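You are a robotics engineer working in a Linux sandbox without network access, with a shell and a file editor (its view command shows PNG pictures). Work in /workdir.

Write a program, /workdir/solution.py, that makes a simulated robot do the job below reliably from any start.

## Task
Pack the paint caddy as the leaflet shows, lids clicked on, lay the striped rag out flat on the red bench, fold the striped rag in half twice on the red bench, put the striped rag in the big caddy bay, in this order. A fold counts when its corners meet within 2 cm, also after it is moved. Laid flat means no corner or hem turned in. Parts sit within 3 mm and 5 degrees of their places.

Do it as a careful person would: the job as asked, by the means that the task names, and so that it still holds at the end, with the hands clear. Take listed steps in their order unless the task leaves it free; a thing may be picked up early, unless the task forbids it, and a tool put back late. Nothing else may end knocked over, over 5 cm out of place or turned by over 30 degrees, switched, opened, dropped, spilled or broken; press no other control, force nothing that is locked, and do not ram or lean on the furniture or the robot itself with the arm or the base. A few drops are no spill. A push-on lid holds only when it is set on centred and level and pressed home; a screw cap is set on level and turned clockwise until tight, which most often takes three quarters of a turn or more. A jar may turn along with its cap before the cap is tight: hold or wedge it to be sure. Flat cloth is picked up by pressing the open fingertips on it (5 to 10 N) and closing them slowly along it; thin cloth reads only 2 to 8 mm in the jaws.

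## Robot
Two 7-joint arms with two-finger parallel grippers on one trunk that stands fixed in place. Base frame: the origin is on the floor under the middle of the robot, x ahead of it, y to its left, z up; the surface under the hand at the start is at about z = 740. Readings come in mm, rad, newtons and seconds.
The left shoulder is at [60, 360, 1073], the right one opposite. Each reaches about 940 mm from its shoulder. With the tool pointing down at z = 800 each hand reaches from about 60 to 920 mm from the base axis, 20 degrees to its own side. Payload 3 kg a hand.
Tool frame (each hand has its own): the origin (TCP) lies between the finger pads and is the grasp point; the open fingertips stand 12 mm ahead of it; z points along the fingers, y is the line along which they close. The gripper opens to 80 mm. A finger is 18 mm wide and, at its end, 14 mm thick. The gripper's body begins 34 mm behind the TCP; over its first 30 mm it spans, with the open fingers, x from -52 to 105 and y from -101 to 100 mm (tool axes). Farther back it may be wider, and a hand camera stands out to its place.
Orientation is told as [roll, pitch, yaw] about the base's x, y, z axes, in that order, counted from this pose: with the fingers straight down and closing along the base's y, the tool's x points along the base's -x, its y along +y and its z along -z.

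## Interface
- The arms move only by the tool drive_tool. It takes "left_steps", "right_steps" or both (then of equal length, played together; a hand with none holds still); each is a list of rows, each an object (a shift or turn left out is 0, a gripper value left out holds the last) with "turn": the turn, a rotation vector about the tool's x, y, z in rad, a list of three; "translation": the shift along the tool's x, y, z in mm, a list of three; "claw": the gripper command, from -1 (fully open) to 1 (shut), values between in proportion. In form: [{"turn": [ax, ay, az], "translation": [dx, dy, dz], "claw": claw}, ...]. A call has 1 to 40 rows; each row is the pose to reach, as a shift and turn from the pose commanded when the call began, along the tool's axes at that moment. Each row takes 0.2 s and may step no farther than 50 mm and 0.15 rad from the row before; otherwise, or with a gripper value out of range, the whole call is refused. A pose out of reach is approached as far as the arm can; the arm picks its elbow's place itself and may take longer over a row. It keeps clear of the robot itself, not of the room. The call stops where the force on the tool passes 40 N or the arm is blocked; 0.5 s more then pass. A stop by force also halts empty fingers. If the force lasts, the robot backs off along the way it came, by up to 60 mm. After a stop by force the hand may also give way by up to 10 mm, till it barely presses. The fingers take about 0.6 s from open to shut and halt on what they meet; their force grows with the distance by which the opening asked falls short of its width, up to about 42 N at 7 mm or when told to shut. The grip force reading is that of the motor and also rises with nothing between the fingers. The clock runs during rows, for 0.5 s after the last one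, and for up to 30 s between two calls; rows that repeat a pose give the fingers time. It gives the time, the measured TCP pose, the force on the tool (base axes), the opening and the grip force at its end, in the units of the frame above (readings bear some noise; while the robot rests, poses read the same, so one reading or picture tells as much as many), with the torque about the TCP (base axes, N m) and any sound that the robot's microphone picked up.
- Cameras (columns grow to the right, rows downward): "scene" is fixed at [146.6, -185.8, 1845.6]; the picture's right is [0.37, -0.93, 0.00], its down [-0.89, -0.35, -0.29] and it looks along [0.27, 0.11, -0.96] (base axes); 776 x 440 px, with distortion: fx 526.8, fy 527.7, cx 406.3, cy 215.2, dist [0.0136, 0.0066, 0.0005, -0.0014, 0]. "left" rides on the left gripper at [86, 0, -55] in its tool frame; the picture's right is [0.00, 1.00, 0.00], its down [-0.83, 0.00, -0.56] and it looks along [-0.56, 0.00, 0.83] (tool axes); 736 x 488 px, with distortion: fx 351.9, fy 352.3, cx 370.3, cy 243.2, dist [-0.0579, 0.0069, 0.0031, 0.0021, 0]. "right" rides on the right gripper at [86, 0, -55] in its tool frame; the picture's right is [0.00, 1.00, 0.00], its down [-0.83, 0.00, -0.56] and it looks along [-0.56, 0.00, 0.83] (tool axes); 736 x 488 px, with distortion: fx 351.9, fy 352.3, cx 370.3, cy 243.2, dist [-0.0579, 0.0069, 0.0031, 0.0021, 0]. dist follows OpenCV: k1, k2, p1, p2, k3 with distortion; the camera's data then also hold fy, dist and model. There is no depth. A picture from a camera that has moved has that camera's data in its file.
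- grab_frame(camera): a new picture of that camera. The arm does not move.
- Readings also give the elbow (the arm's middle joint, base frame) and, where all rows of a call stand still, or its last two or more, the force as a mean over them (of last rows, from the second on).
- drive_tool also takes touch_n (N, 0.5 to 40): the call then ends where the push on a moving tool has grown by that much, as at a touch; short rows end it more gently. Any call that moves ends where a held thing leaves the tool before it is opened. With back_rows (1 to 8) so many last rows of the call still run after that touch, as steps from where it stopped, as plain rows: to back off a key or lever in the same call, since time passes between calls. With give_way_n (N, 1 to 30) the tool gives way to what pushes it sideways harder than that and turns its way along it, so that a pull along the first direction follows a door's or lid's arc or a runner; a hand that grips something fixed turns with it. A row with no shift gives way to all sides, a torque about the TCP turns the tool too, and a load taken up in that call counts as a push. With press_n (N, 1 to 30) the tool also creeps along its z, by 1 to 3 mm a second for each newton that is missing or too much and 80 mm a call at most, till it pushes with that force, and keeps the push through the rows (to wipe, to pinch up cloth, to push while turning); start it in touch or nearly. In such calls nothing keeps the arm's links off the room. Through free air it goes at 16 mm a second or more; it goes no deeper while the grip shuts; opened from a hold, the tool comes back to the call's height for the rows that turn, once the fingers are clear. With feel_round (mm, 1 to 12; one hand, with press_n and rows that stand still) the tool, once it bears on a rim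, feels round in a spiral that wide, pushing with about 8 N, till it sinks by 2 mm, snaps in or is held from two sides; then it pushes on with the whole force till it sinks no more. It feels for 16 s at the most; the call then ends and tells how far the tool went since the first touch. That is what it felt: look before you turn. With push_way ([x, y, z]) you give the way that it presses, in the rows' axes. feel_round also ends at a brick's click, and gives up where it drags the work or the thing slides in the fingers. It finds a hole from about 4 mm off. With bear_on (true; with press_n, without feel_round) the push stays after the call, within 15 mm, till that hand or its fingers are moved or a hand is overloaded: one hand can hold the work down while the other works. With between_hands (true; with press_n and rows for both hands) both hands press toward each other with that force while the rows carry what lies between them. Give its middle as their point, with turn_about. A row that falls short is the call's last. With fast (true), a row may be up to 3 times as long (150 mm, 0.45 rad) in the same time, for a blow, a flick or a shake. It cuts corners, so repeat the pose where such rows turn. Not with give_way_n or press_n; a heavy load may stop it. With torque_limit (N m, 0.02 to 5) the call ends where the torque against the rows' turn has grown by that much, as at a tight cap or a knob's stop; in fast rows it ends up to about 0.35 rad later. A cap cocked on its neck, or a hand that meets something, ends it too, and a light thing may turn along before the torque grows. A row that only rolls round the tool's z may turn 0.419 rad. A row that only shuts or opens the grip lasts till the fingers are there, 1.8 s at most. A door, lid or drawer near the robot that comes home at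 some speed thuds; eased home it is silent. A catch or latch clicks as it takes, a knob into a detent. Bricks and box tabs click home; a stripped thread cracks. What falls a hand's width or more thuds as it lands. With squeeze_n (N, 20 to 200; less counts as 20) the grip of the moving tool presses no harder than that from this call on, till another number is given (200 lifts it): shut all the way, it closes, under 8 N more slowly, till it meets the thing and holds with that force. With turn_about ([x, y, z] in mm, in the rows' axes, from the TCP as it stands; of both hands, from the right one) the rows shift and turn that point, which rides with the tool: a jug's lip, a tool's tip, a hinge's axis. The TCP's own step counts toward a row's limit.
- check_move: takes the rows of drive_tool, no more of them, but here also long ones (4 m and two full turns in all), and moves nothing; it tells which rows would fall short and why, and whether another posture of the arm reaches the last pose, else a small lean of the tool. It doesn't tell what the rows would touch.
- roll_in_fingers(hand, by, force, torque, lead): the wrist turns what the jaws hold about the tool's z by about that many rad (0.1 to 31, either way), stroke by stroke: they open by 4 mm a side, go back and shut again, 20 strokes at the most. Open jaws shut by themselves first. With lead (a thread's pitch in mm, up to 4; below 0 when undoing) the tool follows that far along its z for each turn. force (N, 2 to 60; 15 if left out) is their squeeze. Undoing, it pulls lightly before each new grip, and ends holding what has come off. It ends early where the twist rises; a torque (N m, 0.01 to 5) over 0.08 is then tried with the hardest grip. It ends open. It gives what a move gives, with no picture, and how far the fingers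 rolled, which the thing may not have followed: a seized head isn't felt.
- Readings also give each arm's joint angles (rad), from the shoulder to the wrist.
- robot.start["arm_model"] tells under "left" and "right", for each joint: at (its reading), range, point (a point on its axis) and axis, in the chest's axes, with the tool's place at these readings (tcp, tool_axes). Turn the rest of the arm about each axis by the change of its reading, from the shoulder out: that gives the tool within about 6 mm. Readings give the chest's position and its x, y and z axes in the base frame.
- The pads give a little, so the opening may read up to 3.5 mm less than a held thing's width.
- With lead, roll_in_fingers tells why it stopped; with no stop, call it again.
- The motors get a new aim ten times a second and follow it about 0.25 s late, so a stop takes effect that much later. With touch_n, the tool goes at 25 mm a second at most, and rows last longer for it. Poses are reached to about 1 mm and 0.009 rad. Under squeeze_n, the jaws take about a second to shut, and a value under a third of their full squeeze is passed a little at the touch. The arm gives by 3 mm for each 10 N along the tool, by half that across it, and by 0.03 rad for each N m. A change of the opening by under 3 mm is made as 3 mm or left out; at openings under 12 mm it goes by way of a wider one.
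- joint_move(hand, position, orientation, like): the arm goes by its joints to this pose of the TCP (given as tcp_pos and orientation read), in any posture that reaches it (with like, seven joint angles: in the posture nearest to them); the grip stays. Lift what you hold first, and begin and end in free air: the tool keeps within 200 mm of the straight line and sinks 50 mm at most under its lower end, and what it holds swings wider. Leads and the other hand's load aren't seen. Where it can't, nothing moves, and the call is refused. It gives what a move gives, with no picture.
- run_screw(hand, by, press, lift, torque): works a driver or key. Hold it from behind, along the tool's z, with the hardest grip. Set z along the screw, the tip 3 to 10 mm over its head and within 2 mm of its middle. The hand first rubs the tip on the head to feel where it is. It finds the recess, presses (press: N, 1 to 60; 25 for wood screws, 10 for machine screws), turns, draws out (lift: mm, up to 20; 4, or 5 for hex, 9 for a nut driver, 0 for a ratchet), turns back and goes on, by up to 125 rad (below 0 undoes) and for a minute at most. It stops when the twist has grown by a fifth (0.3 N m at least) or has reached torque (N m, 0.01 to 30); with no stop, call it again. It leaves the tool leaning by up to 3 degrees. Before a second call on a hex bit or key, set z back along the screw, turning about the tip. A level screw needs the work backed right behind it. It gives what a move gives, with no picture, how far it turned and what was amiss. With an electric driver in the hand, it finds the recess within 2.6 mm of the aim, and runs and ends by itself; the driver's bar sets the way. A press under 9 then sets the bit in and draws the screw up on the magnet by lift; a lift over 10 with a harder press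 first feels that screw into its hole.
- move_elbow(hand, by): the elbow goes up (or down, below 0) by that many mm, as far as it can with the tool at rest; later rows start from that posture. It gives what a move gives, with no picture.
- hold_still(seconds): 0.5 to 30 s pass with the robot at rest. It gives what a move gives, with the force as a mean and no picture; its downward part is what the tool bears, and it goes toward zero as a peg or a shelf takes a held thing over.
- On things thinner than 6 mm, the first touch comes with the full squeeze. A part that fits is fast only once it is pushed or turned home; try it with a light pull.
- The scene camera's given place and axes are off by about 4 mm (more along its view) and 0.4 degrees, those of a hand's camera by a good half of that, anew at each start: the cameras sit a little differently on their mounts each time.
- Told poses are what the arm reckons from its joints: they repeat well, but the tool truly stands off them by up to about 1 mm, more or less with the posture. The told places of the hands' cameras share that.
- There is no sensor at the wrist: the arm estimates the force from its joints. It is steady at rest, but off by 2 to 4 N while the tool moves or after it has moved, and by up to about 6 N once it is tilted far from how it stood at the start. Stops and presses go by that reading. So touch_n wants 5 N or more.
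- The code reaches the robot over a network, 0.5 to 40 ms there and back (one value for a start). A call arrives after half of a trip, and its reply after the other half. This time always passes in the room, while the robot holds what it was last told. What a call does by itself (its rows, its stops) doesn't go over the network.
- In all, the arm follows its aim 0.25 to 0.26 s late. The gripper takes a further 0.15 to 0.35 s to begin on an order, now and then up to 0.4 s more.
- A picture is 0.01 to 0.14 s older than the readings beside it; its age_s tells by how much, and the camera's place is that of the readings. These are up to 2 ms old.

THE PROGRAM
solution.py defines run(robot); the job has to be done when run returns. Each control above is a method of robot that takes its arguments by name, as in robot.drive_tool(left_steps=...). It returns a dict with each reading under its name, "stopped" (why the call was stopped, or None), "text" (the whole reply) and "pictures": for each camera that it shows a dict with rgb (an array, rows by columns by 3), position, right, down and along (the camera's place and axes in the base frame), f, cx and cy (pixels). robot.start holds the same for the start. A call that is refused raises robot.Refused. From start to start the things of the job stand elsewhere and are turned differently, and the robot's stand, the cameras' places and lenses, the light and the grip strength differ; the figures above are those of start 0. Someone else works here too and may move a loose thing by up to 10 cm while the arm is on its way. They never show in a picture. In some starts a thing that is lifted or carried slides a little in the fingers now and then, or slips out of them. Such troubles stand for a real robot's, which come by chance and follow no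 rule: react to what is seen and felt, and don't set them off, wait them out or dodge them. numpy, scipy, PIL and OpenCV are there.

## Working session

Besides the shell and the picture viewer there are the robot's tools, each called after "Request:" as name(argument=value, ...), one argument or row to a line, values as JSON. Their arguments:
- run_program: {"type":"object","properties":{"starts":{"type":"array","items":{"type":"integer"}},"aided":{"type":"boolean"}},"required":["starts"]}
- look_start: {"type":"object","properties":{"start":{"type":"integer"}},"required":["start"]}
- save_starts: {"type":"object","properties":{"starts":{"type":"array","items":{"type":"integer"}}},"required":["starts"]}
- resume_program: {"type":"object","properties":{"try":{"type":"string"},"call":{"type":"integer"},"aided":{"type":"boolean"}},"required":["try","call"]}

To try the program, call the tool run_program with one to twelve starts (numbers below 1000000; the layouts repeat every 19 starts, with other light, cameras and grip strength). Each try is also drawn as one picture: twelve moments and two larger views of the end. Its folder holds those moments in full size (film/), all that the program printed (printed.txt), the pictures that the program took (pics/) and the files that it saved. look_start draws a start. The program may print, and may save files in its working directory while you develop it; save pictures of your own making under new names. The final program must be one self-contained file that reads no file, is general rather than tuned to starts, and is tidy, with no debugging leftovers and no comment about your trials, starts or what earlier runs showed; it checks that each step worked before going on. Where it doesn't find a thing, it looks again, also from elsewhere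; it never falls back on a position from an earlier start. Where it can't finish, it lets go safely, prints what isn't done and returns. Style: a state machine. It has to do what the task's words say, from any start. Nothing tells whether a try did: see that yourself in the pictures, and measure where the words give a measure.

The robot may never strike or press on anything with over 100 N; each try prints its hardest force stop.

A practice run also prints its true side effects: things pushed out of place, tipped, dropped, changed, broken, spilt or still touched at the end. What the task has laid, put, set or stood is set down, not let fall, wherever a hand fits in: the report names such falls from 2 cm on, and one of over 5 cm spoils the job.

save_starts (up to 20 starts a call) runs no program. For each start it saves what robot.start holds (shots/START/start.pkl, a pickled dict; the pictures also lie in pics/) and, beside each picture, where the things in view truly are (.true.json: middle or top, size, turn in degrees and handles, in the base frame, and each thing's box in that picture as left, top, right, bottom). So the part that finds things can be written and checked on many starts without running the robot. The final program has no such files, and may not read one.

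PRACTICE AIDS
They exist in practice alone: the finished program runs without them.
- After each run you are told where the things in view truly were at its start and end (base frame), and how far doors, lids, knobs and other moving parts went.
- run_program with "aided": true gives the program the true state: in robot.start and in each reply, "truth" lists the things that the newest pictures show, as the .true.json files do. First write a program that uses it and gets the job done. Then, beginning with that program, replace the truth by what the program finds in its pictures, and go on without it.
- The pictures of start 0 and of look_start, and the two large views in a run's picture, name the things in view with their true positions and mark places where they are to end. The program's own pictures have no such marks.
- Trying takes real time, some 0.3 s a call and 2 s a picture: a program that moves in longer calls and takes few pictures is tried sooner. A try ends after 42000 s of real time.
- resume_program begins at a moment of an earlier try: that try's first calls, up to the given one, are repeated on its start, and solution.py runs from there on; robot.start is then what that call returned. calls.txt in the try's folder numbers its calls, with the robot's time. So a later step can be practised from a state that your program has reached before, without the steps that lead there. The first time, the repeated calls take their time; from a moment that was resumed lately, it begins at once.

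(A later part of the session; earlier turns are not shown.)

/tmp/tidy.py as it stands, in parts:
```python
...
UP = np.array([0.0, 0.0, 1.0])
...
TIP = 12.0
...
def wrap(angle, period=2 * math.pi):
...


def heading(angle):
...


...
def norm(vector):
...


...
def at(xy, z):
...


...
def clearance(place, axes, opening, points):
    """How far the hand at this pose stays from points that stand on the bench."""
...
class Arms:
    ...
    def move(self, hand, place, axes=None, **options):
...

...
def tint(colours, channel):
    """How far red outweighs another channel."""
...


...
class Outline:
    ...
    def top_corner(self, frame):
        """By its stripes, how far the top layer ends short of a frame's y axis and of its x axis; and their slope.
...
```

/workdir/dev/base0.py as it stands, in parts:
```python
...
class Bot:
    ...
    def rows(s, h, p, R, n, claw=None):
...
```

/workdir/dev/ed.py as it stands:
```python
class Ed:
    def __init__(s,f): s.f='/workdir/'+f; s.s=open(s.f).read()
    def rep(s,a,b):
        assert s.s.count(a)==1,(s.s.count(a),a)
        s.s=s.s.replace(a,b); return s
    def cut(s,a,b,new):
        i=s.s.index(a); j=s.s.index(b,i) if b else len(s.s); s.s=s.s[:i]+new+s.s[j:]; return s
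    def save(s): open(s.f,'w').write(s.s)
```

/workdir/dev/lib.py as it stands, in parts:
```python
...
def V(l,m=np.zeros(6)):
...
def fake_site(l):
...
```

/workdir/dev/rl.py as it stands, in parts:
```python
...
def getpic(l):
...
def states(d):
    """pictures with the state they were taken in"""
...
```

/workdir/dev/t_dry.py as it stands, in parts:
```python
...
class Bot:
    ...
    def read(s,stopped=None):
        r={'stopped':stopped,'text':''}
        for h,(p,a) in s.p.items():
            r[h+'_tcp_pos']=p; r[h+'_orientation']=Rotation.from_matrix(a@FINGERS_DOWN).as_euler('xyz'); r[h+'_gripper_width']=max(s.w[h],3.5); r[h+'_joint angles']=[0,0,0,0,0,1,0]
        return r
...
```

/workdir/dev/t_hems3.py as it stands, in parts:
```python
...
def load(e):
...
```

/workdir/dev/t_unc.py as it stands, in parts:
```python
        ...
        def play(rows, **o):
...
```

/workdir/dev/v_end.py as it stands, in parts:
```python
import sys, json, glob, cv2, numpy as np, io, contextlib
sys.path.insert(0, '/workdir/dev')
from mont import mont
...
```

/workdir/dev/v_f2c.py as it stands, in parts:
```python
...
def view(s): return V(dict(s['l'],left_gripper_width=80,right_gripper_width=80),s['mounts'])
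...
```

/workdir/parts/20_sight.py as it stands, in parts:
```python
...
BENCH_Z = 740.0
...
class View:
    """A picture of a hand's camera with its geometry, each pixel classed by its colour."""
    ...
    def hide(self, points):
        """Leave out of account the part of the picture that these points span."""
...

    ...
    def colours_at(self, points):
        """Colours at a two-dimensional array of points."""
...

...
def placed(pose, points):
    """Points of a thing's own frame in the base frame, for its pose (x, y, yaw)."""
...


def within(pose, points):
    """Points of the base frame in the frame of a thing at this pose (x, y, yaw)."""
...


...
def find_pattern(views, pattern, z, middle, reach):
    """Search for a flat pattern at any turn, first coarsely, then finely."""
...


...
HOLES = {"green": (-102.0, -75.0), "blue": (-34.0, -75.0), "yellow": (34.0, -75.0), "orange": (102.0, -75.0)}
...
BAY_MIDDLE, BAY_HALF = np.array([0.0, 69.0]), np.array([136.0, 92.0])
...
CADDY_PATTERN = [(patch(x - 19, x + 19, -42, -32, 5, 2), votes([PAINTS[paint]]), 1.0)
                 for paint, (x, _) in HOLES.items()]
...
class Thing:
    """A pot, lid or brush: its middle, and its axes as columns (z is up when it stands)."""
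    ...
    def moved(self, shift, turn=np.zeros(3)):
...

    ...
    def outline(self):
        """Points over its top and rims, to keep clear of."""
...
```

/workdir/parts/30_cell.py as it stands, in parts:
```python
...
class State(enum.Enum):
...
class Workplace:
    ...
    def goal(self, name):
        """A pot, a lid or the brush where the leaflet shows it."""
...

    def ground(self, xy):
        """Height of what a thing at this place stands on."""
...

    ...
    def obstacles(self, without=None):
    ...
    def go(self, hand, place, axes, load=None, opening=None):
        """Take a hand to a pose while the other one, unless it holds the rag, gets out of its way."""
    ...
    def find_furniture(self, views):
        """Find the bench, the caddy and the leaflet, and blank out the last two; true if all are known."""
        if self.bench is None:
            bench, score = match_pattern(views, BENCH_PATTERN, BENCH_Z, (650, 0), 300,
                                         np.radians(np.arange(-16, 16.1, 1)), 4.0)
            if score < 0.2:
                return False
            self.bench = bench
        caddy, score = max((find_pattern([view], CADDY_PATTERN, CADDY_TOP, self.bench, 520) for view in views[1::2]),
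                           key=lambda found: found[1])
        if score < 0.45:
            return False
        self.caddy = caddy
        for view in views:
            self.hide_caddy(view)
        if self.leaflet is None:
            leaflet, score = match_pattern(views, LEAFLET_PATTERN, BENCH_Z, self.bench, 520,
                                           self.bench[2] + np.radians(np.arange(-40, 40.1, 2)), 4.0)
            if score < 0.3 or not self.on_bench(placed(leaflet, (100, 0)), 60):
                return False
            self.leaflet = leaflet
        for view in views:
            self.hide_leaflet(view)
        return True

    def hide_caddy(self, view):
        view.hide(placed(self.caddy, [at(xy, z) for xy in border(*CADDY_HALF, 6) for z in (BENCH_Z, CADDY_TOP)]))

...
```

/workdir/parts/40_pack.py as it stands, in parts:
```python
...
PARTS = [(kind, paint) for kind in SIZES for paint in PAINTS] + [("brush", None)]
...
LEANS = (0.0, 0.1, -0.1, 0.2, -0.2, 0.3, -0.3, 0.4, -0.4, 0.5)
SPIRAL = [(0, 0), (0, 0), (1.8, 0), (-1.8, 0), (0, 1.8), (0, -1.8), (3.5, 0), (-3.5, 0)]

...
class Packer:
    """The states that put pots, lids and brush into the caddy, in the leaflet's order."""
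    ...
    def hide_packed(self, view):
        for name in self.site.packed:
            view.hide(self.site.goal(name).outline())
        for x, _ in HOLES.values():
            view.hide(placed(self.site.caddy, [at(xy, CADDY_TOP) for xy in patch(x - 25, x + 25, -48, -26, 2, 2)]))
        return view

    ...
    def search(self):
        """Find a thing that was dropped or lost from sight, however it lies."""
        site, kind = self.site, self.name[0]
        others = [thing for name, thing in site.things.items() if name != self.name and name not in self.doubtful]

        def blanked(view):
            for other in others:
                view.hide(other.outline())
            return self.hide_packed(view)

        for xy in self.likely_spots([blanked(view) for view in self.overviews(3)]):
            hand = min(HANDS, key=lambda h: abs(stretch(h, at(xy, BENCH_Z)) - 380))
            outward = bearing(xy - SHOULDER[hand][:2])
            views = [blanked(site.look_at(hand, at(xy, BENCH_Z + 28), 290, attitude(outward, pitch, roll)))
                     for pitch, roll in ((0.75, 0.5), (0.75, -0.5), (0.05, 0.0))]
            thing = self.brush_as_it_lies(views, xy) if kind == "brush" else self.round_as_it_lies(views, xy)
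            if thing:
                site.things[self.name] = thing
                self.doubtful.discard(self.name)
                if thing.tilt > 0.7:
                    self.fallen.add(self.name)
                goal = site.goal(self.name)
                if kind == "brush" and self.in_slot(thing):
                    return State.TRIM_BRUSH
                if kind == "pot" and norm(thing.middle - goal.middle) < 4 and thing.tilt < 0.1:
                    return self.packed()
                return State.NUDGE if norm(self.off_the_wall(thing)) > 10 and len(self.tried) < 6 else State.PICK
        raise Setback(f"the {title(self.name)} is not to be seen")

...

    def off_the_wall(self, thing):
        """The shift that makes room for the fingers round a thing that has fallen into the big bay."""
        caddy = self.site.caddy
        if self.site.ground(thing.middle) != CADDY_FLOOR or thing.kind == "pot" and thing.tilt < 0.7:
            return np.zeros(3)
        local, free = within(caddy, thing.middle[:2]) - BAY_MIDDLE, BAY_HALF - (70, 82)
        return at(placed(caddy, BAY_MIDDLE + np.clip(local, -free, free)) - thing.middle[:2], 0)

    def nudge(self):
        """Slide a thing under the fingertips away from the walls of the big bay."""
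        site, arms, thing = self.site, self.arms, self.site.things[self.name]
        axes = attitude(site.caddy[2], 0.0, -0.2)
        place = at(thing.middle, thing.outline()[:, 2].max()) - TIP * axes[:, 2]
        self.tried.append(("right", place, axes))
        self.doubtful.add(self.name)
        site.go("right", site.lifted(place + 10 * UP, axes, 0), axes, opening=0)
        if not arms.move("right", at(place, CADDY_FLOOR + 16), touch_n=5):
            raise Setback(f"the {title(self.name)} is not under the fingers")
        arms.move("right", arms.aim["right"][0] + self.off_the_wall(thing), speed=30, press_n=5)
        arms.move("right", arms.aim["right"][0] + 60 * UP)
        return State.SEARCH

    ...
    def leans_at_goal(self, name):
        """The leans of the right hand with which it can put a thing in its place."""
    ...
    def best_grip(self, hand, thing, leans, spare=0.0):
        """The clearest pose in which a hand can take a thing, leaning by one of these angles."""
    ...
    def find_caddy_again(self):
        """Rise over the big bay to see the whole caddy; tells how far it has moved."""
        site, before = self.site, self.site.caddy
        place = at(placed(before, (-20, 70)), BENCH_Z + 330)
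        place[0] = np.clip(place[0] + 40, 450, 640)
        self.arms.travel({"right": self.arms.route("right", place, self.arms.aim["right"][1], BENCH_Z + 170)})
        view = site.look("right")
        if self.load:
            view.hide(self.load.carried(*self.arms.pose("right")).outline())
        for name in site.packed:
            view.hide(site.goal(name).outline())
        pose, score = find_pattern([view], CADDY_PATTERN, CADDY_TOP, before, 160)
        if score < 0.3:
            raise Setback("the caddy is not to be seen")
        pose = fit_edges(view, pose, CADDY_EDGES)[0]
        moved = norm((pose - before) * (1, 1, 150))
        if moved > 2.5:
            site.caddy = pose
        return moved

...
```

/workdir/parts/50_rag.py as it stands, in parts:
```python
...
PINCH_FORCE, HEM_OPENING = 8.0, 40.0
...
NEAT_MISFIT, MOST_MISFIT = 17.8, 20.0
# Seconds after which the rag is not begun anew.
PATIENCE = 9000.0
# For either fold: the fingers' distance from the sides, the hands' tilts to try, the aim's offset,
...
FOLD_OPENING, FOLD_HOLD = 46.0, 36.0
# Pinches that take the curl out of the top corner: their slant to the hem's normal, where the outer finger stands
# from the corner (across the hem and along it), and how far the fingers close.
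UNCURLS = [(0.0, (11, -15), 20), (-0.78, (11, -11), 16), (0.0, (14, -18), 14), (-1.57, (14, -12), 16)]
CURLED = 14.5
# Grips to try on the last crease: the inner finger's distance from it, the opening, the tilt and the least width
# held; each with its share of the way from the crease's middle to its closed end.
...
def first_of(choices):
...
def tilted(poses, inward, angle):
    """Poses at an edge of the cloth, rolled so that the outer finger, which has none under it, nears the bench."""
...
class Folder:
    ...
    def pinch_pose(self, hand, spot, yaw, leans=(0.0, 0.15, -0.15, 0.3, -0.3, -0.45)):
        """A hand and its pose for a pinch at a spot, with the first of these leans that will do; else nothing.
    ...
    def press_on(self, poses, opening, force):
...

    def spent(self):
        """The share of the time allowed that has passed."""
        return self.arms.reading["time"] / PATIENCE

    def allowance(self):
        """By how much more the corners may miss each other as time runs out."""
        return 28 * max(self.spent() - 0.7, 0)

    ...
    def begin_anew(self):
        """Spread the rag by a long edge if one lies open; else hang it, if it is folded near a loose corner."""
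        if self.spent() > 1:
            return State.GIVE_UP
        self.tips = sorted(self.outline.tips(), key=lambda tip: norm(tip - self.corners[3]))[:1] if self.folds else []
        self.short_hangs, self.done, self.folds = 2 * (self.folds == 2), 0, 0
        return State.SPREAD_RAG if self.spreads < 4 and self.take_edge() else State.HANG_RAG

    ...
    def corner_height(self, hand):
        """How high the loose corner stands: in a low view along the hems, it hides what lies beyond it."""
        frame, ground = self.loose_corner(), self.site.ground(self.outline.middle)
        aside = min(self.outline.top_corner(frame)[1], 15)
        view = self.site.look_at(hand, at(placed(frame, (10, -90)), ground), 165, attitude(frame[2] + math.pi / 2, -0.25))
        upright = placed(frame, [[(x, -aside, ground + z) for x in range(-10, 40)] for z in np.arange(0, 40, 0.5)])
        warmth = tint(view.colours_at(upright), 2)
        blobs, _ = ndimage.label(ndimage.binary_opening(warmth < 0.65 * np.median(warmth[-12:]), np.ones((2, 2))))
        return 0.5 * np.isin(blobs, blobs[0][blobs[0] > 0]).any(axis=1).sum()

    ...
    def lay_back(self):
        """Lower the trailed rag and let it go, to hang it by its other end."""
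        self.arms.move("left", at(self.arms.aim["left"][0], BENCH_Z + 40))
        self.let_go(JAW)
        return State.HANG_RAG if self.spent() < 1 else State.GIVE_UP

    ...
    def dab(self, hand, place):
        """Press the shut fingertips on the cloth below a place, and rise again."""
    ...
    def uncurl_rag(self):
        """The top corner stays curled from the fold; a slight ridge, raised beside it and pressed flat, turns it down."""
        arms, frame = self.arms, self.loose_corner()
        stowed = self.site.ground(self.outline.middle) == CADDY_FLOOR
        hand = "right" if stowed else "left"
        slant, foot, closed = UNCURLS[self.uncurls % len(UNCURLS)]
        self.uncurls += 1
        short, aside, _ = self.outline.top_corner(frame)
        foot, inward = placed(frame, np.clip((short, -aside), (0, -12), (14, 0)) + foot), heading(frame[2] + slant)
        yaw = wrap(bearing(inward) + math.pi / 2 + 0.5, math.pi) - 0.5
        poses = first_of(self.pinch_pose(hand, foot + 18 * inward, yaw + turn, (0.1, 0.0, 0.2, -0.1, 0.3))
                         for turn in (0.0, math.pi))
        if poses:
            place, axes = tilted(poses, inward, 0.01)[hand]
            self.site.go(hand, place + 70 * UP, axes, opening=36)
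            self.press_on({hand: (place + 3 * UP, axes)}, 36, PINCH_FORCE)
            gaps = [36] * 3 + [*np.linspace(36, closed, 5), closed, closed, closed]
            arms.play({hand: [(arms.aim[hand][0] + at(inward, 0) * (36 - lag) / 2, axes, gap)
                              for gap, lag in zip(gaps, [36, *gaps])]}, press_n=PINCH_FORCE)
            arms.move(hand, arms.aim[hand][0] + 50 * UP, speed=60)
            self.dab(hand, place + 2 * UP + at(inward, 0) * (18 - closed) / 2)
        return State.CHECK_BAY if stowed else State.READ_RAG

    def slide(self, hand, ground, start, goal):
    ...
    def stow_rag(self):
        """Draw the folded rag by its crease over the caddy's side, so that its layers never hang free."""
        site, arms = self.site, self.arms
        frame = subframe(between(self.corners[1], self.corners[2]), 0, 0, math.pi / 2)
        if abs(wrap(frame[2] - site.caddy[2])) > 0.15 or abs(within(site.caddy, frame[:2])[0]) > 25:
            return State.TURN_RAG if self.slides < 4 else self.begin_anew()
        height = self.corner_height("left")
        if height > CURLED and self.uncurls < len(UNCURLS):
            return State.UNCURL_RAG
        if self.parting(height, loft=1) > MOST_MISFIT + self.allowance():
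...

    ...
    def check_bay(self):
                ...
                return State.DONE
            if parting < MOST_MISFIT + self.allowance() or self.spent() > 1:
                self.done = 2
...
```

```bash
cd /workdir; cat > /tmp/p67b.py <<'E'
import sys; sys.path.insert(0,'/workdir/dev')
from ed import Ed
e=Ed('parts/30_cell.py')
e.rep('''        caddy, score = max((find_pattern([view], CADDY_PATTERN''','''        for view in views:
            self.hide_contents(view)
        caddy, score = max((find_pattern([view], CADDY_PATTERN''')
e.rep('''    def hide_caddy(self, view):''','''    def hide_contents(self, view):
        """Blank out what is packed, since pots and lids look like the caddy's labels."""
        for name in self.packed:
            view.hide(self.goal(name).outline())

    def hide_caddy(self, view):''')
e.save()
e=Ed('parts/40_pack.py')
e.rep('''        for name in self.site.packed:
            view.hide(self.site.goal(name).outline())
        for x, _''','''        self.site.hide_contents(view)
        for x, _''')
e.rep('''        for name in site.packed:
            view.hide(site.goal(name).outline())
        pose, score''','''        site.hide_contents(view)
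        pose, score''')
e.rep('''norm(self.off_the_wall(thing)) > 10 and len(self.tried) < 6 else''','''norm(self.off_the_wall(thing)) > 8 and len(self.tried) % 5 < 4 else''')
e.rep('''        local, free = within(caddy, thing.middle[:2]) - BAY_MIDDLE, BAY_HALF - (70, 82)
        return at(placed(caddy, BAY_MIDDLE + np.clip(local, -free, free)) - thing.middle[:2], 0)''','''        return at(placed(caddy, np.clip(within(caddy, thing.middle[:2]), *BAY_FREE)) - thing.middle[:2], 0)''')
e.rep('''        place = at(thing.middle, thing.outline()[:, 2].max()) - TIP * axes[:, 2]
''','''        broadest = thing.middle + 28 * (thing.kind == "brush") * thing.axes[:, 0]
        place = at(broadest, thing.outline()[:, 2].max()) - TIP * axes[:, 2]
''')
e.rep('''SPIRAL = [''','''# The part of the big bay from which the hand can take a thing past the walls and the lids.
BAY_FREE = ((-66.0, 70.0), (66.0, 84.0))
SPIRAL = [''')
e.save()
E
python3 /tmp/p67b.py; cat dev/t_unc.py; grep -h "^UNCURL" data/066_*/printed.txt | cut -c1-260; cat dev/rs.sh dev/build.sh
```

```text
from mksite import *
import copy
for d in sorted(glob.glob('/workdir/data/062_start2*')):
    try: site, S = mksite(d)
    except Exception as e: print(d, e); continue
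    for tag in ('STOW_RAG', 'CHECK_BAY'):
        idx = [i for i, (s, l) in enumerate(S) if s.startswith(tag)]
        if not idx: continue
        i = idx[0]
        if tag == 'STOW_RAG': i = max(j for j in range(i) if S[j][0].startswith('READ_RAG') and S[j][1]['kw']['camera'] == 'left')
        l = S[i][1]; f = Folder(site); site.arms.reading = l; site.arms.aim = {h: site.arms.pose(h) for h in HANDS}
        v = V(l, site.mounts)
        f.outline = rag_on_bench(site, [f.blanked('left', v)]) if tag == 'STOW_RAG' else rag_in_bay(site, v)
        f.folds, f.yaw = 2, site.caddy[2] - math.pi / 2
        f.corners = f.outline.corners(f.yaw)
        log = []
        def play(rows, **o):
            for h, r in rows.items(): site.arms.aim[h] = r[-1][:2]
            h = 'left' if tag == 'STOW_RAG' else 'right'
            if h in rows: log.append((site.arms.aim[h][0].round().tolist(), angles(h, *site.arms.aim[h])[0].round(2).tolist(), round(float(stretch(h, *site.arms.aim[h]))), round(float(wrist_bend(h, *site.arms.aim[h])), 2)))
        site.arms.play = play; site.look = lambda h: v
        print(d[-3:], tag, 'h', f.corner_height('left' if tag == 'STOW_RAG' else 'right'), log[-1])
        for k in range(4):
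            log.clear(); r = f.uncurl_rag(); print('   ', k, r.name, log[2] if log else None)
UNCURL bench (0.0, (11, -15), 20) [[5, -2, 3], [-3, -14, 10], [22, -5, 5], [7, -5, 1]] -> [[9, -1, 3], [1, -12, 8], [27, -3, 5], [10, -3, 1]] top [27.9, 3.1, 0.1] # 885 897
UNCURL bench (-0.78, (11, -11), 16) [[2, 0, 3], [2, 0, 4], [147, -117, 25], [2, 0, 1]] -> [[10, -7, 3], [8, -2, 2], [150, -121, 25], [10, -7, 1]] top [7.2, 2.9, 0.1] # 480 492
UNCURL bench (0.0, (14, -18), 14) [[4, -7, 3], [3, -3, 2], [147, -120, 25], [4, -7, 1]] -> [[23, 2, 3], [22, 6, 3], [152, -127, 25], [23, 1, 1]] top [6.9, 0.9, 0.1] # 503 515
UNCURL bench (-1.57, (14, -12), 16) [[3, -6, 3], [1, -3, 3], [146, -121, 25], [3, -7, 1]] -> [[1, -4, 3], [-2, -9, 3], [144, -119, 25], [2, -5, 1]] top [6.4, 0.8, 0.1] # 519 531
UNCURL bench (0.0, (11, -15), 20) [[2, -2, 3], [0, -7, 3], [147, -115, 25], [3, -3, 1]] -> [[3, 4, 3], [4, 3, 4], [148, -113, 25], [3, 3, 1]] top [4.9, -1.0, 0.0] # 535 547
UNCURL bay (-0.78, (11, -11), 16) [[-1, -9, 2], [2, -6, 3], [10, -4, 13], [0, -7, 1]] -> [[8, -13, 2], [10, -10, 3], [18, -6, 6], [10, -11, 1]] top [9.6, 1.2, 0.0] # 588 600
UNCURL bench (0.0, (11, -15), 20) [[17, -2, 2], [3, -4, 5], [17, -3, 13], [14, -6, 1]] -> [[19, -1, 2], [5, -4, 6], [20, -4, 8], [17, -6, 1]] top [14.6, 0.4, 0.0] # 359 371
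UNCURL bay (-0.78, (11, -11), 16) [[7, 2, 3], [8, -17, 6], [1, -9, 1], [30, -2, 19]] -> [[10, 1, 1], [14, -18, 4], [7, -11, 1], [30, 2, 10]] top [23.6, 0.2, -0.1] # 435 447
UNCURL bench (0.0, (11, -15), 20) [[13, -6, 1], [15, -16, 20], [0, -4, 10], [9, -7, 5]] -> [[22, -5, 1], [22, -13, 18], [9, -1, 8], [17, -4, 5]] top [13.2, 11.6, 0.0] # 472 484
UNCURL bench (-0.78, (11, -11), 16) [[12, -6, 1], [14, -14, 19], [0, -3, 8], [8, -6, 5]] -> [[20, -12, 1], [21, -14, 14], [9, -8, 8], [16, -13, 5]] top [15.2, 12.8, 0.1] # 495 507
UNCURL bench (0.0, (14, -18), 14) [[13, -7, 1], [14, -9, 14], [2, -4, 8], [9, -8, 5]] -> [[30, -2, 1], [30, -4, 12], [18, 3, 7], [25, -2, 4]] top [14.2, 2.0, 0.1] # 511 523
UNCURL bench (-1.57, (14, -12), 16) [[13, -8, 1], [13, -10, 12], [0, -4, 7], [8, -8, 4]] -> [[12, -8, 1], [15, -5, 17], [2, -5, 10], [9, -7, 5]] top [12.6, 1.8, 0.0] # 527 539
UNCURL bay (0.0, (11, -15), 20) [[9, -9, 1], [12, -23, 20], [3, -6, 13], [6, -7, 8]] -> [[16, -6, 1], [18, -19, 16], [8, -2, 11], [12, -3, 7]] top [9.9, 19.0, 0.0] # 571 583
UNCURL bay (-0.78, (11, -11), 16) [[9, -8, 1], [11, -21, 16], [0, -5, 11], [5, -5, 7]] -> [[18, -17, 1], [17, -18, 13], [10, -10, 7], [14, -14, 5]] top [7.4, 17.8, -0.0] # 587 599
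UNCURL bay (0.0, (14, -18), 14) [[9, -12, 1], [8, -14, 13], [1, -7, 7], [6, -10, 5]] -> [[24, -8, 1], [24, -10, 16], [15, 0, 7], [20, -5, 5]] top [6.2, 7.9, 0.0] # 610 622
UNCURL bay (-1.57, (14, -12), 16) [[9, -12, 1], [9, -14, 16], [-1, -5, 7], [4, -9, 5]] -> [[5, -15, 1], [2, -16, 13], [-4, -8, 7], [1, -13, 4]] top [4.3, 7.5, -0.0] # 626 638
UNCURL bench (-0.78, (11, -11), 16) [[-3, -3, 12], [7, -5, 8], [4, 2, 1], [24, -14, 26]] -> [[6, -8, 5], [18, -12, 4], [14, -6, 1], [21, -20, 17]] top [10.3, 10.7, -0.0] # 385 397
UNCURL bench (0.0, (14, -18), 14) [[-1, -5, 5], [11, -9, 4], [7, -3, 1], [14, -16, 17]] -> [[12, 4, 5], [22, -1, 4], [20, 5, 1], [28, -9, 17]] top [9.9, -4.7, -0.0] # 401 413
UNCURL bench (-1.57, (14, -12), 16) [[0, -2, 5], [10, -6, 4], [8, 0, 1], [16, -14, 17]] -> [[-1, -4, 6], [9, -9, 4], [7, -3, 1], [14, -18, 16]] top [10.5, -6.2, -0.0] # 417 429
UNCURL bay (0.0, (11, -15), 20) [[0, -3, 10], [6, -11, 7], [3, -8, 1], [16, -12, 18]] -> [[10, 2, 7], [16, -6, 5], [12, -4, 1], [28, -8, 16]] top [11.5, -3.1, 0.0] # 470 482
UNCURL bay (-0.78, (11, -11), 16) [[0, -2, 7], [6, -10, 5], [3, -8, 1], [18, -10, 16]] -> [[11, -4, 11], [16, -14, 7], [13, -11, 1], [25, -12, 8]] top [9.8, -2.7, 0.0] # 486 498
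UNCURL bay (0.0, (14, -18), 14) [[5, 0, 12], [10, -9, 7], [7, -7, 1], [18, -5, 9]] -> [[15, 6, 9], [21, -4, 6], [18, -1, 1], [33, -10, 56]] top [8.1, -1.2, 0.0] # 509 521
UNCURL bench (0.0, (14, -18), 14) [[17, 3, 1], [11, -5, 6], [2, -1, 5], [15, -4, 2]] -> [[27, 3, 1], [22, -2, 5], [13, 0, 4], [25, -2, 2]] top [13.0, 2.3, 0.0] # 342 354
UNCURL bay (0.0, (14, -18), 14) [[-2, -2, 11], [3, -3, 2], [7, 0, 1], [8, -3, 19]] -> [[7, 0, 9], [13, 0, 1], [18, 1, 1], [17, 0, 18]] top [1.4, 0.8, -0.0] # 412 424
UNCURL bay (-1.57, (14, -12), 16) [[-3, -6, 9], [3, -6, 1], [8, -4, 1], [7, -5, 18]] -> [[-4, -12, 7], [3, -13, 1], [7, -11, 1], [6, -6, 17]] top [2.3, -1.0, -0.0] # 428 440
UNCURL bay (0.0, (11, -15), 20) [[-2, -10, 7], [4, -11, 1], [9, -8, 1], [8, -3, 17]] -> [[6, -4, 7], [13, -5, 1], [18, -4, 1], [12, -1, 17]] top [4.5, -0.0, -0.0] # 444 456
UNCURL bay (-0.78, (11, -11), 16) [[4, -8, 8], [11, -10, 1], [15, -9, 1], [10, -7, 17]] -> [[12, -13, 4], [18, -14, 1], [22, -13, 1], [15, -6, 11]] top [5.9, 1.7, 0.0] # 467 479
UNCURL bay (-1.57, (14, -12), 16) [[9, -1, 18], [4, -9, 1], [0, -8, 3], [0, -4, 6]] -> [[7, 1, 12], [5, -10, 1], [1, -9, 3], [3, -2, 4]] top [6.2, 2.2, 0.0] # 354 366
UNCURL bay (0.0, (11, -15), 20) [[5, 2, 12], [3, -9, 1], [-1, -8, 3], [1, -1, 4]] -> [[16, 5, 9], [13, -5, 1], [9, -4, 3], [11, 3, 2]] top [8.0, 1.8, 0.0] # 370 382
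#!/bin/bash
cd /workdir; d=$(ls -d runs/* | tail -1); date; echo $d; grep -E "^(==|RAG|QUAD|TRUE|CRASH|real|Setback)" $d/printed.txt | cut -c1-200; ls $d/pics | grep png | sed 's/_\(.\).*/\1/' | tr '\n' ' '
#!/bin/bash
cd /workdir; cat parts/*.py dev/spy.py "$@" dev/tail.py > solution.py; python3 -c "import ast;ast.parse(open('/workdir/solution.py').read())" && wc -l solution.py
```

```bash
cd /workdir; cat > /tmp/p67c.py <<'E'
import sys; sys.path.insert(0,'/workdir/dev')
from ed import Ed
e=Ed('parts/50_rag.py')
e.cut('# Pinches that take the curl out','# Grips to try on the last crease','''# A top corner that stands higher than this is curled. The pinch that takes the curl out lies on its diagonal:
# how far inside the corner the outer finger stands, and from which opening to which the fingers close.
CURLED, MOST_UNCURLS = 14.5, 3
UNCURL_INSET, UNCURL_OPEN, UNCURL_SHUT = 11.0, 36.0, 16.0
''')
e.cut('''        slant, foot, closed = UNCURLS''','''        return State.CHECK_BAY if stowed else State.READ_RAG''','''        self.uncurls += 1
        short, aside, _ = self.outline.top_corner(frame)
        foot = placed(frame, np.clip((short, -aside), (0, -12), (14, 0)) + (UNCURL_INSET, -UNCURL_INSET))
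        inward = heading(frame[2] - math.pi / 4)
        yaw = wrap(frame[2] + math.pi / 4 + 0.5, math.pi) - 0.5
        poses = first_of(self.pinch_pose(hand, foot + UNCURL_OPEN / 2 * inward, yaw + turn, (0.1, 0.0, 0.2, -0.1, 0.3))
                         for turn in (0.0, math.pi))
        if poses:
            place, axes = tilted(poses, inward, 0.01)[hand]
            self.site.go(hand, place + 70 * UP, axes, opening=UNCURL_OPEN)
            self.press_on({hand: (place + 3 * UP, axes)}, UNCURL_OPEN, PINCH_FORCE)
            gaps = [UNCURL_OPEN] * 3 + [*np.linspace(UNCURL_OPEN, UNCURL_SHUT, 5)] + [UNCURL_SHUT] * 3
            arms.play({hand: [(arms.aim[hand][0] + at(inward, 0) * (UNCURL_OPEN - lag) / 2, axes, gap)
                              for gap, lag in zip(gaps, [UNCURL_OPEN, *gaps])]}, press_n=PINCH_FORCE)
            arms.move(hand, arms.aim[hand][0] + 50 * UP, speed=60)
            self.dab(hand, place + at(inward, 2))
''')
e.s=e.s.replace('self.uncurls < len(UNCURLS)','self.uncurls < MOST_UNCURLS')
e.rep('aside = min(self.outline.top_corner(frame)[1], 15)','aside = np.clip(self.outline.top_corner(frame)[1] + 4, 6, 15)')
e.save()
E
python3 /tmp/p67c.py; cd dev; sed -i 's/for k in range(4):/for k in range(1):/' t_unc.py; python3 t_unc.py | cut -c1-150
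cat > t_h.py <<'E'
from mksite import *
E=[]
for d in sorted(glob.glob('/workdir/data/066_*')):
    f=d+'/heights.pkl'
    if not os.path.exists(f): f=f.replace('/data/','/runs/')
    if not os.path.exists(f): continue
    S=states(d); P={l['n']:l for s,l in S}
    with open(f,'rb') as g:
        while True:
            try: r=pickle.load(g)
            except EOFError: break
            l=P[r['n']]; v=View(getpic(l),l[r['hand']+'_gripper_width'],r['mount'],r['gains'])
            hs=[]
            for aside in (min(r['top'][1],15),np.clip(r['top'][1]+4,6,15)):
                up=placed(r['frame'],[[(x,-aside,r['ground']+z) for x in range(-10,40)] for z in np.arange(0,40,.5)])
                w=tint(v.colours_at(up),2); b,_=ndimage.label(ndimage.binary_opening(w<.65*np.median(w[-12:]),np.ones((2,2))))
                hs.append(.5*np.isin(b,b[0][b[0]>0]).any(axis=1).sum())
            c=r['true']; c=c[np.linalg.norm(c[:,:2],axis=1)<45]
            d3=np.linalg.norm(c[:,None]-c,axis=2).max()
            print(d[-3:],r['hand'],hs,'true',c[:,2].max().round(1),'misfit',round(r['misfit'],1),'xy',np.linalg.norm((c[:,None]-c)[...,:2],axis=2).max().round(1),'3d',d3.round(1),'parting',round(max(r['misfit'],math.hypot(hs[1]-1,.7*r['misfit'])),1),len(c))
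            E.append(np.array(hs)-c[:,2].max())
E=np.array(E); print(E.mean(0),E.std(0),E.min(0),E.max(0))
E
python3 t_h.py
```

```text
211 STOW_RAG h 26.0 ([464.0, 200.0, 817.0], [0.0, -0.25, 0.0], 311, -0.05)
    0 READ_RAG ([556.0, 174.0, 762.0], [-0.78, -0.1, -0.01], 439, 0.21)
211 CHECK_BAY h 40.0 ([409.0, -109.0, 823.0], [0.4, -0.25, 0.0], 303, -0.06)
    0 CHECK_BAY ([500.0, -86.0, 762.0], [-0.39, -0.1, -0.01], 434, 0.25)
213 STOW_RAG h 32.0 ([557.0, 100.0, 817.0], [0.02, -0.25, -0.0], 437, 0.17)
    0 READ_RAG ([650.0, 74.0, 762.0], [-0.77, -0.1, -0.01], 561, 0.46)
213 CHECK_BAY h 35.0 ([480.0, -207.0, 823.0], [0.69, -0.25, 0.0], 321, -0.02)
    0 CHECK_BAY ([569.0, -169.0, 762.0], [-0.09, -0.1, -0.01], 453, 0.24)
214 STOW_RAG h 33.5 ([553.0, 150.0, 817.0], [0.01, -0.25, 0.0], 410, 0.11)
    0 READ_RAG ([646.0, 124.0, 762.0], [-0.77, -0.1, -0.01], 538, 0.41)
214 CHECK_BAY h 32.5 ([548.0, -174.0, 823.0], [0.03, -0.25, 0.0], 395, 0.09)
    0 CHECK_BAY ([642.0, -199.0, 768.0], [-0.75, -0.1, -0.01], 517, 0.44)
216 STOW_RAG h 40.0 ([547.0, 203.0, 817.0], [0.03, -0.25, -0.0], 386, 0.07)
    0 READ_RAG ([633.0, 178.0, 762.0], [-0.75, -0.1, -0.01], 509, 0.35)
216 CHECK_BAY h 40.0 ([545.0, -121.0, 823.0], [-0.05, -0.25, -0.0], 416, 0.15)
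    0 CHECK_BAY ([632.0, -153.0, 768.0], [-0.83, -0.1, -0.01], 525, 0.47)
222 STOW_RAG h 35.0 ([555.0, 249.0, 817.0], [0.0, -0.25, 0.0], 380, 0.04)
    0 READ_RAG ([644.0, 228.0, 762.0], [-0.78, -0.1, -0.01], 507, 0.36)
222 CHECK_BAY h 30.0 ([555.0, -69.0, 823.0], [0.01, -0.25, 0.0], 449, 0.21)
    0 CHECK_BAY ([647.0, -84.0, 768.0], [-0.77, -0.1, -0.01], 565, 0.56)
225 STOW_RAG h 30.5 ([555.0, 41.0, 817.0], [0.04, -0.25, 0.0], 467, 0.25)
    0 READ_RAG ([645.0, 19.0, 762.0], [-0.74, -0.1, -0.01], 581, 0.5)
225 CHECK_BAY h 34.5 ([556.0, -281.0, 823.0], [0.04, -0.25, 0.0], 372, 0.04)
    0 CHECK_BAY ([646.0, -297.0, 768.0], [-0.74, -0.1, -0.01], 501, 0.38)
257 left [np.float64(13.0), np.float64(14.5)] true 8.0 misfit 25.3 xy 26.4 3d 26.6 parting 25.3 4
257 right [np.float64(13.5), np.float64(13.5)] true 10.0 misfit 73.2 xy 35.5 3d 35.6 parting 73.2 4
258 left [np.float64(7.5), np.float64(10.0)] true 3.0 misfit 9.6 xy 4.5 3d 4.6 parting 11.2 3
258 left [np.float64(7.0), np.float64(9.5)] true 3.0 misfit 6.8 xy 5.1 3d 5.5 parting 9.7 3
258 left [np.float64(6.5), np.float64(9.5)] true 3.0 misfit 14.5 xy 5.8 3d 6.0 parting 14.5 3
258 left [np.float64(10.0), np.float64(12.5)] true 4.0 misfit 7.7 xy 1.4 3d 3.2 parting 12.7 3
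258 right [np.float64(14.5), np.float64(16.5)] true 13.0 misfit 13.1 xy 11.7 3d 16.1 parting 18.0 4
258 right [np.float64(10.5), np.float64(13.5)] true 6.0 misfit 13.9 xy 12.2 3d 12.8 parting 15.8 4
261 left [np.float64(11.5), np.float64(13.5)] true 5.0 misfit 26.1 xy 27.5 3d 27.7 parting 26.1 4
261 right [np.float64(13.5), np.float64(15.5)] true 7.0 misfit 26.3 xy 25.3 3d 25.3 parting 26.3 4
263 left [np.float64(12.5), np.float64(14.5)] true 8.0 misfit 16.1 xy 15.0 3d 15.2 parting 17.6 4
263 right [np.float64(11.5), np.float64(14.0)] true 10.0 misfit 18.7 xy 17.0 3d 17.1 parting 18.7 4
264 left [np.float64(19.5), np.float64(21.5)] true 17.0 misfit 19.5 xy 18.4 3d 22.4 parting 24.6 4
264 right [np.float64(19.5), np.float64(21.5)] true 19.0 misfit 40.4 xy 30.4 3d 35.3 parting 40.4 4
264 right [np.float64(10.0), np.float64(15.5)] true 10.0 misfit 28.9 xy 26.4 3d 27.9 parting 28.9 4
267 left [np.float64(19.5), np.float64(20.5)] true 19.0 misfit 17.7 xy 17.2 3d 20.4 parting 23.1 4
267 left [np.float64(12.0), np.float64(14.0)] true 14.0 misfit 12.4 xy 13.0 3d 14.3 parting 15.6 4
267 left [np.float64(14.5), np.float64(16.5)] true 12.0 misfit 10.9 xy 13.9 3d 14.8 parting 17.3 4
267 left [np.float64(17.5), np.float64(19.5)] true 17.0 misfit 13.2 xy 13.0 3d 16.8 parting 20.7 4
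267 right [np.float64(18.0), np.float64(18.0)] true 20.0 misfit 21.0 xy 19.2 3d 23.8 parting 22.5 4
267 right [np.float64(17.0), np.float64(17.0)] true 16.0 misfit 19.4 xy 19.7 3d 20.3 parting 21.0 4
267 right [np.float64(10.5), np.float64(12.5)] true 13.0 misfit 11.8 xy 10.6 3d 12.2 parting 14.2 4
267 right [np.float64(13.5), np.float64(15.5)] true 16.0 misfit 9.4 xy 13.5 3d 16.2 parting 15.9 4
267 right [np.float64(10.5), np.float64(12.5)] true 13.0 misfit 12.1 xy 11.3 3d 12.8 parting 14.3 4
268 left [np.float64(25.0), np.float64(26.5)] true 26.0 misfit 17.9 xy 28.8 3d 35.9 parting 28.4 4
268 left [np.float64(11.0), np.float64(16.0)] true 17.0 misfit 8.7 xy 18.6 3d 22.1 parting 16.2 4
268 left [np.float64(10.5), np.float64(16.0)] true 17.0 misfit 10.8 xy 20.6 3d 23.9 parting 16.8 4
268 left [np.float64(15.5), np.float64(17.0)] true 16.0 misfit 15.5 xy 20.5 3d 22.8 parting 19.3 4
268 right [np.float64(13.5), np.float64(17.5)] true 18.0 misfit 11.9 xy 18.0 3d 22.0 parting 18.5 4
268 right [np.float64(13.0), np.float64(17.0)] true 16.0 misfit 11.8 xy 19.7 3d 21.7 parting 18.0 4
268 right [np.float64(13.5), np.float64(17.0)] true 12.0 misfit 10.3 xy 13.9 3d 14.2 parting 17.5 4
268 right [np.float64(19.0), np.float64(24.0)] true 10.0 misfit 24.3 xy 23.0 3d 23.6 parting 28.6 4
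269 left [np.float64(8.0), np.float64(11.0)] true 5.0 misfit 11.9 xy 15.3 3d 15.6 parting 13.0 4
269 right [np.float64(9.5), np.float64(12.0)] true 6.0 misfit 6.6 xy 10.4 3d 10.9 parting 11.9 4
270 left [np.float64(18.5), np.float64(20.5)] true 19.0 misfit 13.9 xy 16.3 3d 18.9 parting 21.8 4
270 right [np.float64(18.5), np.float64(20.5)] true 19.0 misfit 2.2 xy 10.0 3d 18.3 parting 19.6 4
270 right [np.float64(16.0), np.float64(19.0)] true 18.0 misfit 9.1 xy 11.2 3d 17.5 parting 19.1 4
270 right [np.float64(15.5), np.float64(18.5)] true 17.0 misfit 8.3 xy 11.7 3d 17.9 parting 18.4 4
270 right [np.float64(16.0), np.float64(17.5)] true 17.0 misfit 11.4 xy 11.0 3d 16.9 parting 18.3 4
270 right [np.float64(9.5), np.float64(13.5)] true 11.0 misfit 9.0 xy 10.0 3d 14.1 parting 14.0 4
271 left [np.float64(14.0), np.float64(15.5)] true 13.0 misfit 16.3 xy 10.0 3d 14.1 parting 18.5 4
271 right [np.float64(19.0), np.float64(20.5)] true 18.0 misfit 13.8 xy 11.4 3d 19.4 parting 21.8 4
271 right [np.float64(14.5), np.float64(16.5)] true 12.0 misfit 11.0 xy 11.7 3d 15.7 parting 17.3 4
271 right [np.float64(11.0), np.float64(12.5)] true 9.0 misfit 16.0 xy 11.4 3d 13.2 parting 16.1 4
[0.97 3.36] [3.33 3.31] [-6.5 -2. ] [ 9. 14.]
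```

```bash
cd /workdir; cat > /tmp/p67d.py <<'E'
import sys; sys.path.insert(0,'/workdir/dev')
from ed import Ed
e=Ed('parts/40_pack.py')
e.cut('''    def off_the_wall(self, thing):''','''    def nudge(self):''','''    def off_the_wall(self, thing):
        """The shift that makes room for the fingers round a thing that has fallen into the big bay or onto its rim."""
        local = within(self.site.caddy, thing.middle[:2])
        fallen = thing.kind != "pot" or thing.tilt > 0.7
        if not fallen or self.site.ground(thing.middle) == BENCH_Z or local[1] < HOLES["green"][1] + 30:
            return np.zeros(3)
        return at(placed(self.site.caddy, np.clip(local, *BAY_FREE)) - thing.middle[:2], 0)

''')
e.save()
e=Ed('parts/50_rag.py')
e.rep('''# Seconds after which the rag is not begun anew.
PATIENCE = 9000.0''','''# Seconds after which a less neat fold will do, and after which the rag is not begun anew.
LENIENT_AFTER, PATIENCE = 7700.0, 11000.0''')
e.rep('''    def spent(self):
        """The share of the time allowed that has passed."""
        return self.arms.reading["time"] / PATIENCE
''','''    def out_of_time(self):
        return self.arms.reading["time"] > PATIENCE
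''')
e.rep('return 28 * max(self.spent() - 0.7, 0)','return max(self.arms.reading["time"] - LENIENT_AFTER, 0) / 400')
e.rep('''        if self.spent() > 1:
            return State.GIVE_UP''','''        if self.out_of_time():
            return State.GIVE_UP''')
e.rep('return State.HANG_RAG if self.spent() < 1 else State.GIVE_UP','return State.GIVE_UP if self.out_of_time() else State.HANG_RAG')
e.rep('or self.spent() > 1:','or self.out_of_time():')
e.save()
E
python3 /tmp/p67d.py; grep -n "spent\|UNCURLS" parts/*.py; cd dev; cat > t_nudge.py <<'E'
from mksite import *
d='/workdir/data/066_start259'; S=states(d); site=fake_site(S[0][1])
sv=[l for st,l in S if st.startswith('SURVEY')]
print(site.find_furniture([V(l) for l in sv[:4]]),site.caddy); site.packed=set(PARTS[:8])
for k in (10,14,18,22,26): print(sv[k]['n'],site.find_furniture([V(l) for l in sv[k:k+4]]),site.caddy)
site.caddy=np.array([515,-400,0.]); p=Packer(site); p.name=('brush',None)
for y,z in ((-138,768),(-26,784),(-5,763),(32,754),(65,754),(140,754),(200,748)):
    b=Thing('brush',None,(522,-400+y,z)); site.things={p.name:b}; off=p.off_the_wall(b); log=[]
    def play(rows,**o):
        for h,r in rows.items(): site.arms.aim[h]=r[-1][:2]
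        log.append(site.arms.aim['right'][0].round().tolist()); return 'touch_n' in o
    site.arms.play=play
    if norm(off)>8: p.nudge()
    g=p.best_grip('right',b.moved(off),p.leans_at_goal(p.name),15)
    print(y,off,log[-3:],'clearance after',g and round(clearance(*g,44,site.obstacles(p.name)),1))
E
python3 t_nudge.py; python3 t_unc.py | tail -4; cd ..; python3 -m pyflakes --version 2>/dev/null; cat parts/*.py > /tmp/final.py; awk 'length>125' /tmp/final.py | wc -l; cat dev/s_time.py | head -20; python3 dev/s_time.py 065 | cut -c1-200
```

```text
parts/50_rag.py:31:CURLED, MOST_UNCURLS = 14.5, 3
parts/50_rag.py:700:        if height > CURLED and self.uncurls < MOST_UNCURLS:
parts/50_rag.py:738:                if height > CURLED and self.uncurls < MOST_UNCURLS:
True [ 512. -401.    0.]
211 False [ 512. -401.    0.]
352 True [ 512. -401.    0.]
379 True [ 512. -403.    0.]
405 True [ 512. -403.    0.]
431 True [ 512. -401.    0.]
-138 [0. 0. 0.] [] clearance after -9.0
-26 [ 0. 96.  0.] [[550.0, -424.0, 762.0], [550.0, -328.0, 762.0], [550.0, -328.0, 822.0]] clearance after 24.0
-5 [ 0. 75.  0.] [[550.0, -403.0, 762.0], [550.0, -328.0, 762.0], [550.0, -328.0, 822.0]] clearance after 15.0
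32 [ 0. 38.  0.] [[550.0, -366.0, 762.0], [550.0, -328.0, 762.0], [550.0, -328.0, 822.0]] clearance after 15.0
65 [0. 5. 0.] [] clearance after 15.0
140 [  0. -56.   0.] [[550.0, -258.0, 762.0], [550.0, -314.0, 762.0], [550.0, -314.0, 822.0]] clearance after 29.0
200 [0. 0. 0.] [] clearance after -7.9
225 STOW_RAG h 30.5 ([555.0, 41.0, 817.0], [0.04, -0.25, 0.0], 467, 0.25)
    0 READ_RAG ([645.0, 19.0, 762.0], [-0.74, -0.1, -0.01], 581, 0.5)
225 CHECK_BAY h 34.5 ([556.0, -281.0, 823.0], [0.04, -0.25, 0.0], 372, 0.04)
    0 CHECK_BAY ([646.0, -297.0, 768.0], [-0.74, -0.1, -0.01], 501, 0.38)
2
import glob, re, sys, collections
T = collections.Counter(); N = collections.Counter(); SB = collections.Counter()
code = dict(HANG_RAG='h', SPAN_RAG='s', SPREAD_RAG='P', SMOOTH_RAG='m', FOLD_ONCE='1', FOLD_TWICE='2', UNCURL_RAG='u', TURN_RAG='t', CHECK_BAY='B', CENTRE_RAG='c', DRAW_RAG='d', RECOVER='!')
for d in sorted(glob.glob(f'/workdir/runs/{sys.argv[1]}_start*')):
    S = []
    for l in open(d + '/printed.txt'):
        m = re.match(r'\s*(\d+) s: (\w+)', l)
        if m: S.append((int(m[1]), m[2]))
        elif l.startswith('Setback') and any(s == 'READ_RAG' for _, s in S): SB[S[-1][1], re.sub(r'row \d+|at \d+ N', '', l.strip())[9:95]] += 1
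    k = next((i for i, s in enumerate(S) if s[1] == 'READ_RAG'), None)
    if k is None: continue
    for (t, s), (t2, _) in zip(S[k:], S[k + 1:]): T[s] += t2 - t; N[s] += 1
    print(d[-3:], S[-1][0], ''.join(code.get(s, '') for _, s in S[k:]).replace('uh', 'u h').replace('Bh', 'B h').replace('1h', '1 h').replace('th', 't h'))
for s, t in T.most_common(): print(s, N[s], t, round(t / N[s], 1))
for k, n in SB.most_common(): print(n, k)
256 604 hsPm12utB
257 2084 hsPPPPm12ut hsPm12u hsPmPm1 hhhhhsPm1 hhhhhsPm12utB
258 682 hsPm12utB
259 631 hsPm12utBcB
260 1601 hshs!hsPmPmPm1 hsPm12u hh!hshsPm12utB
261 1540 hh!hsPPm12u hsPPm12u hhsPmPm12utBcB
262 6551 h!hh!h!hsPPm12d2u hhshsP!Pm12d2u hsPm12u hhsPPm12utBcB hshshsPm12utB hh!h!hhhhshsP!PmPm12d2utB hhshsPm1 hhhhhh!hhhhhhhsPmP!PPhsPmPPm12u hsPPPPhshsPmPm12d2u hhsPP!PPhsPPPmPm12d2utB
263 4101 h!hhsPPmPm12u hsPPmPm12utB hhhhsPm12ut hsPmPm12u hsPPPm12u hsPPPm12u hsPPmPm12u hsPm12u hsPm12u hsP!Pm12utBcB
265 8111 h!h!hhsP!Pm12utB hsPPmPm12u hsPPPm12u hhhhhhhs!PPmPm12utB hhhhshshhsPmPm12u hsPmPmPmPmh!PmPmPm1 h!hhsP!PmPm!hs!PPm!hsPmPmPm12u hsPPm12u hsPPhsP!mPm12utBcB h!hhhhhhhsPPPmPhsPmPm12utB h!hhhhhsP
266 2419 h!hhs!P!hh!hhshhsPm12utBcB h!hhhsPPPm12u hsPm1 hsPPm12d2d2hsPm!12utB
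267 1021 hsPPm12u hhhsPm12utB
SPREAD_RAG 135 5087 37.7
HANG_RAG 156 4978 31.9
READ_RAG 508 4590 9.0
FOLD_ONCE 53 2447 46.2
SMOOTH_RAG 86 2421 28.2
SPAN_RAG 73 1978 27.1
FOLD_TWICE 54 1903 35.2
STOW_RAG 44 943 21.4
UNCURL_RAG 46 821 17.8
CHECK_BAY 18 287 15.9
TURN_RAG 23 253 11.0
RECOVER 34 175 5.1
CENTRE_RAG 8 75 9.4
DRAW_RAG 7 64 9.1
9 ('HANG_RAG', 'the rag is not in the left hand')
8 ('SPREAD_RAG', 'a hand fell short of its aim')
5 ('HANG_RAG', 'the move was stopped (stopped in  (left hand): the held thing left the tool; the comma')
4 ('HANG_RAG', 'the move was stopped (stopped in  (left hand): the force on the tool passed its limit ')
2 ('READ_RAG', 'the move was stopped (stopped in  (left hand): the force on the tool passed its limit ')
1 ('SPAN_RAG', 'the move was stopped (stopped in  (right hand): the held thing left the tool; the comm')
1 ('SPAN_RAG', 'a hand fell short of its aim')
1 ('READ_RAG', 'the rag is not in the right hand')
1 ('SPAN_RAG', 'the move was stopped (stopped in  (left hand): the held thing left the tool; the comma')
1 ('SPREAD_RAG', "the rag's edge does not come taut")
1 ('SMOOTH_RAG', 'the move was stopped (stopped in  (left hand): the force on the tool passed its limit ')
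```

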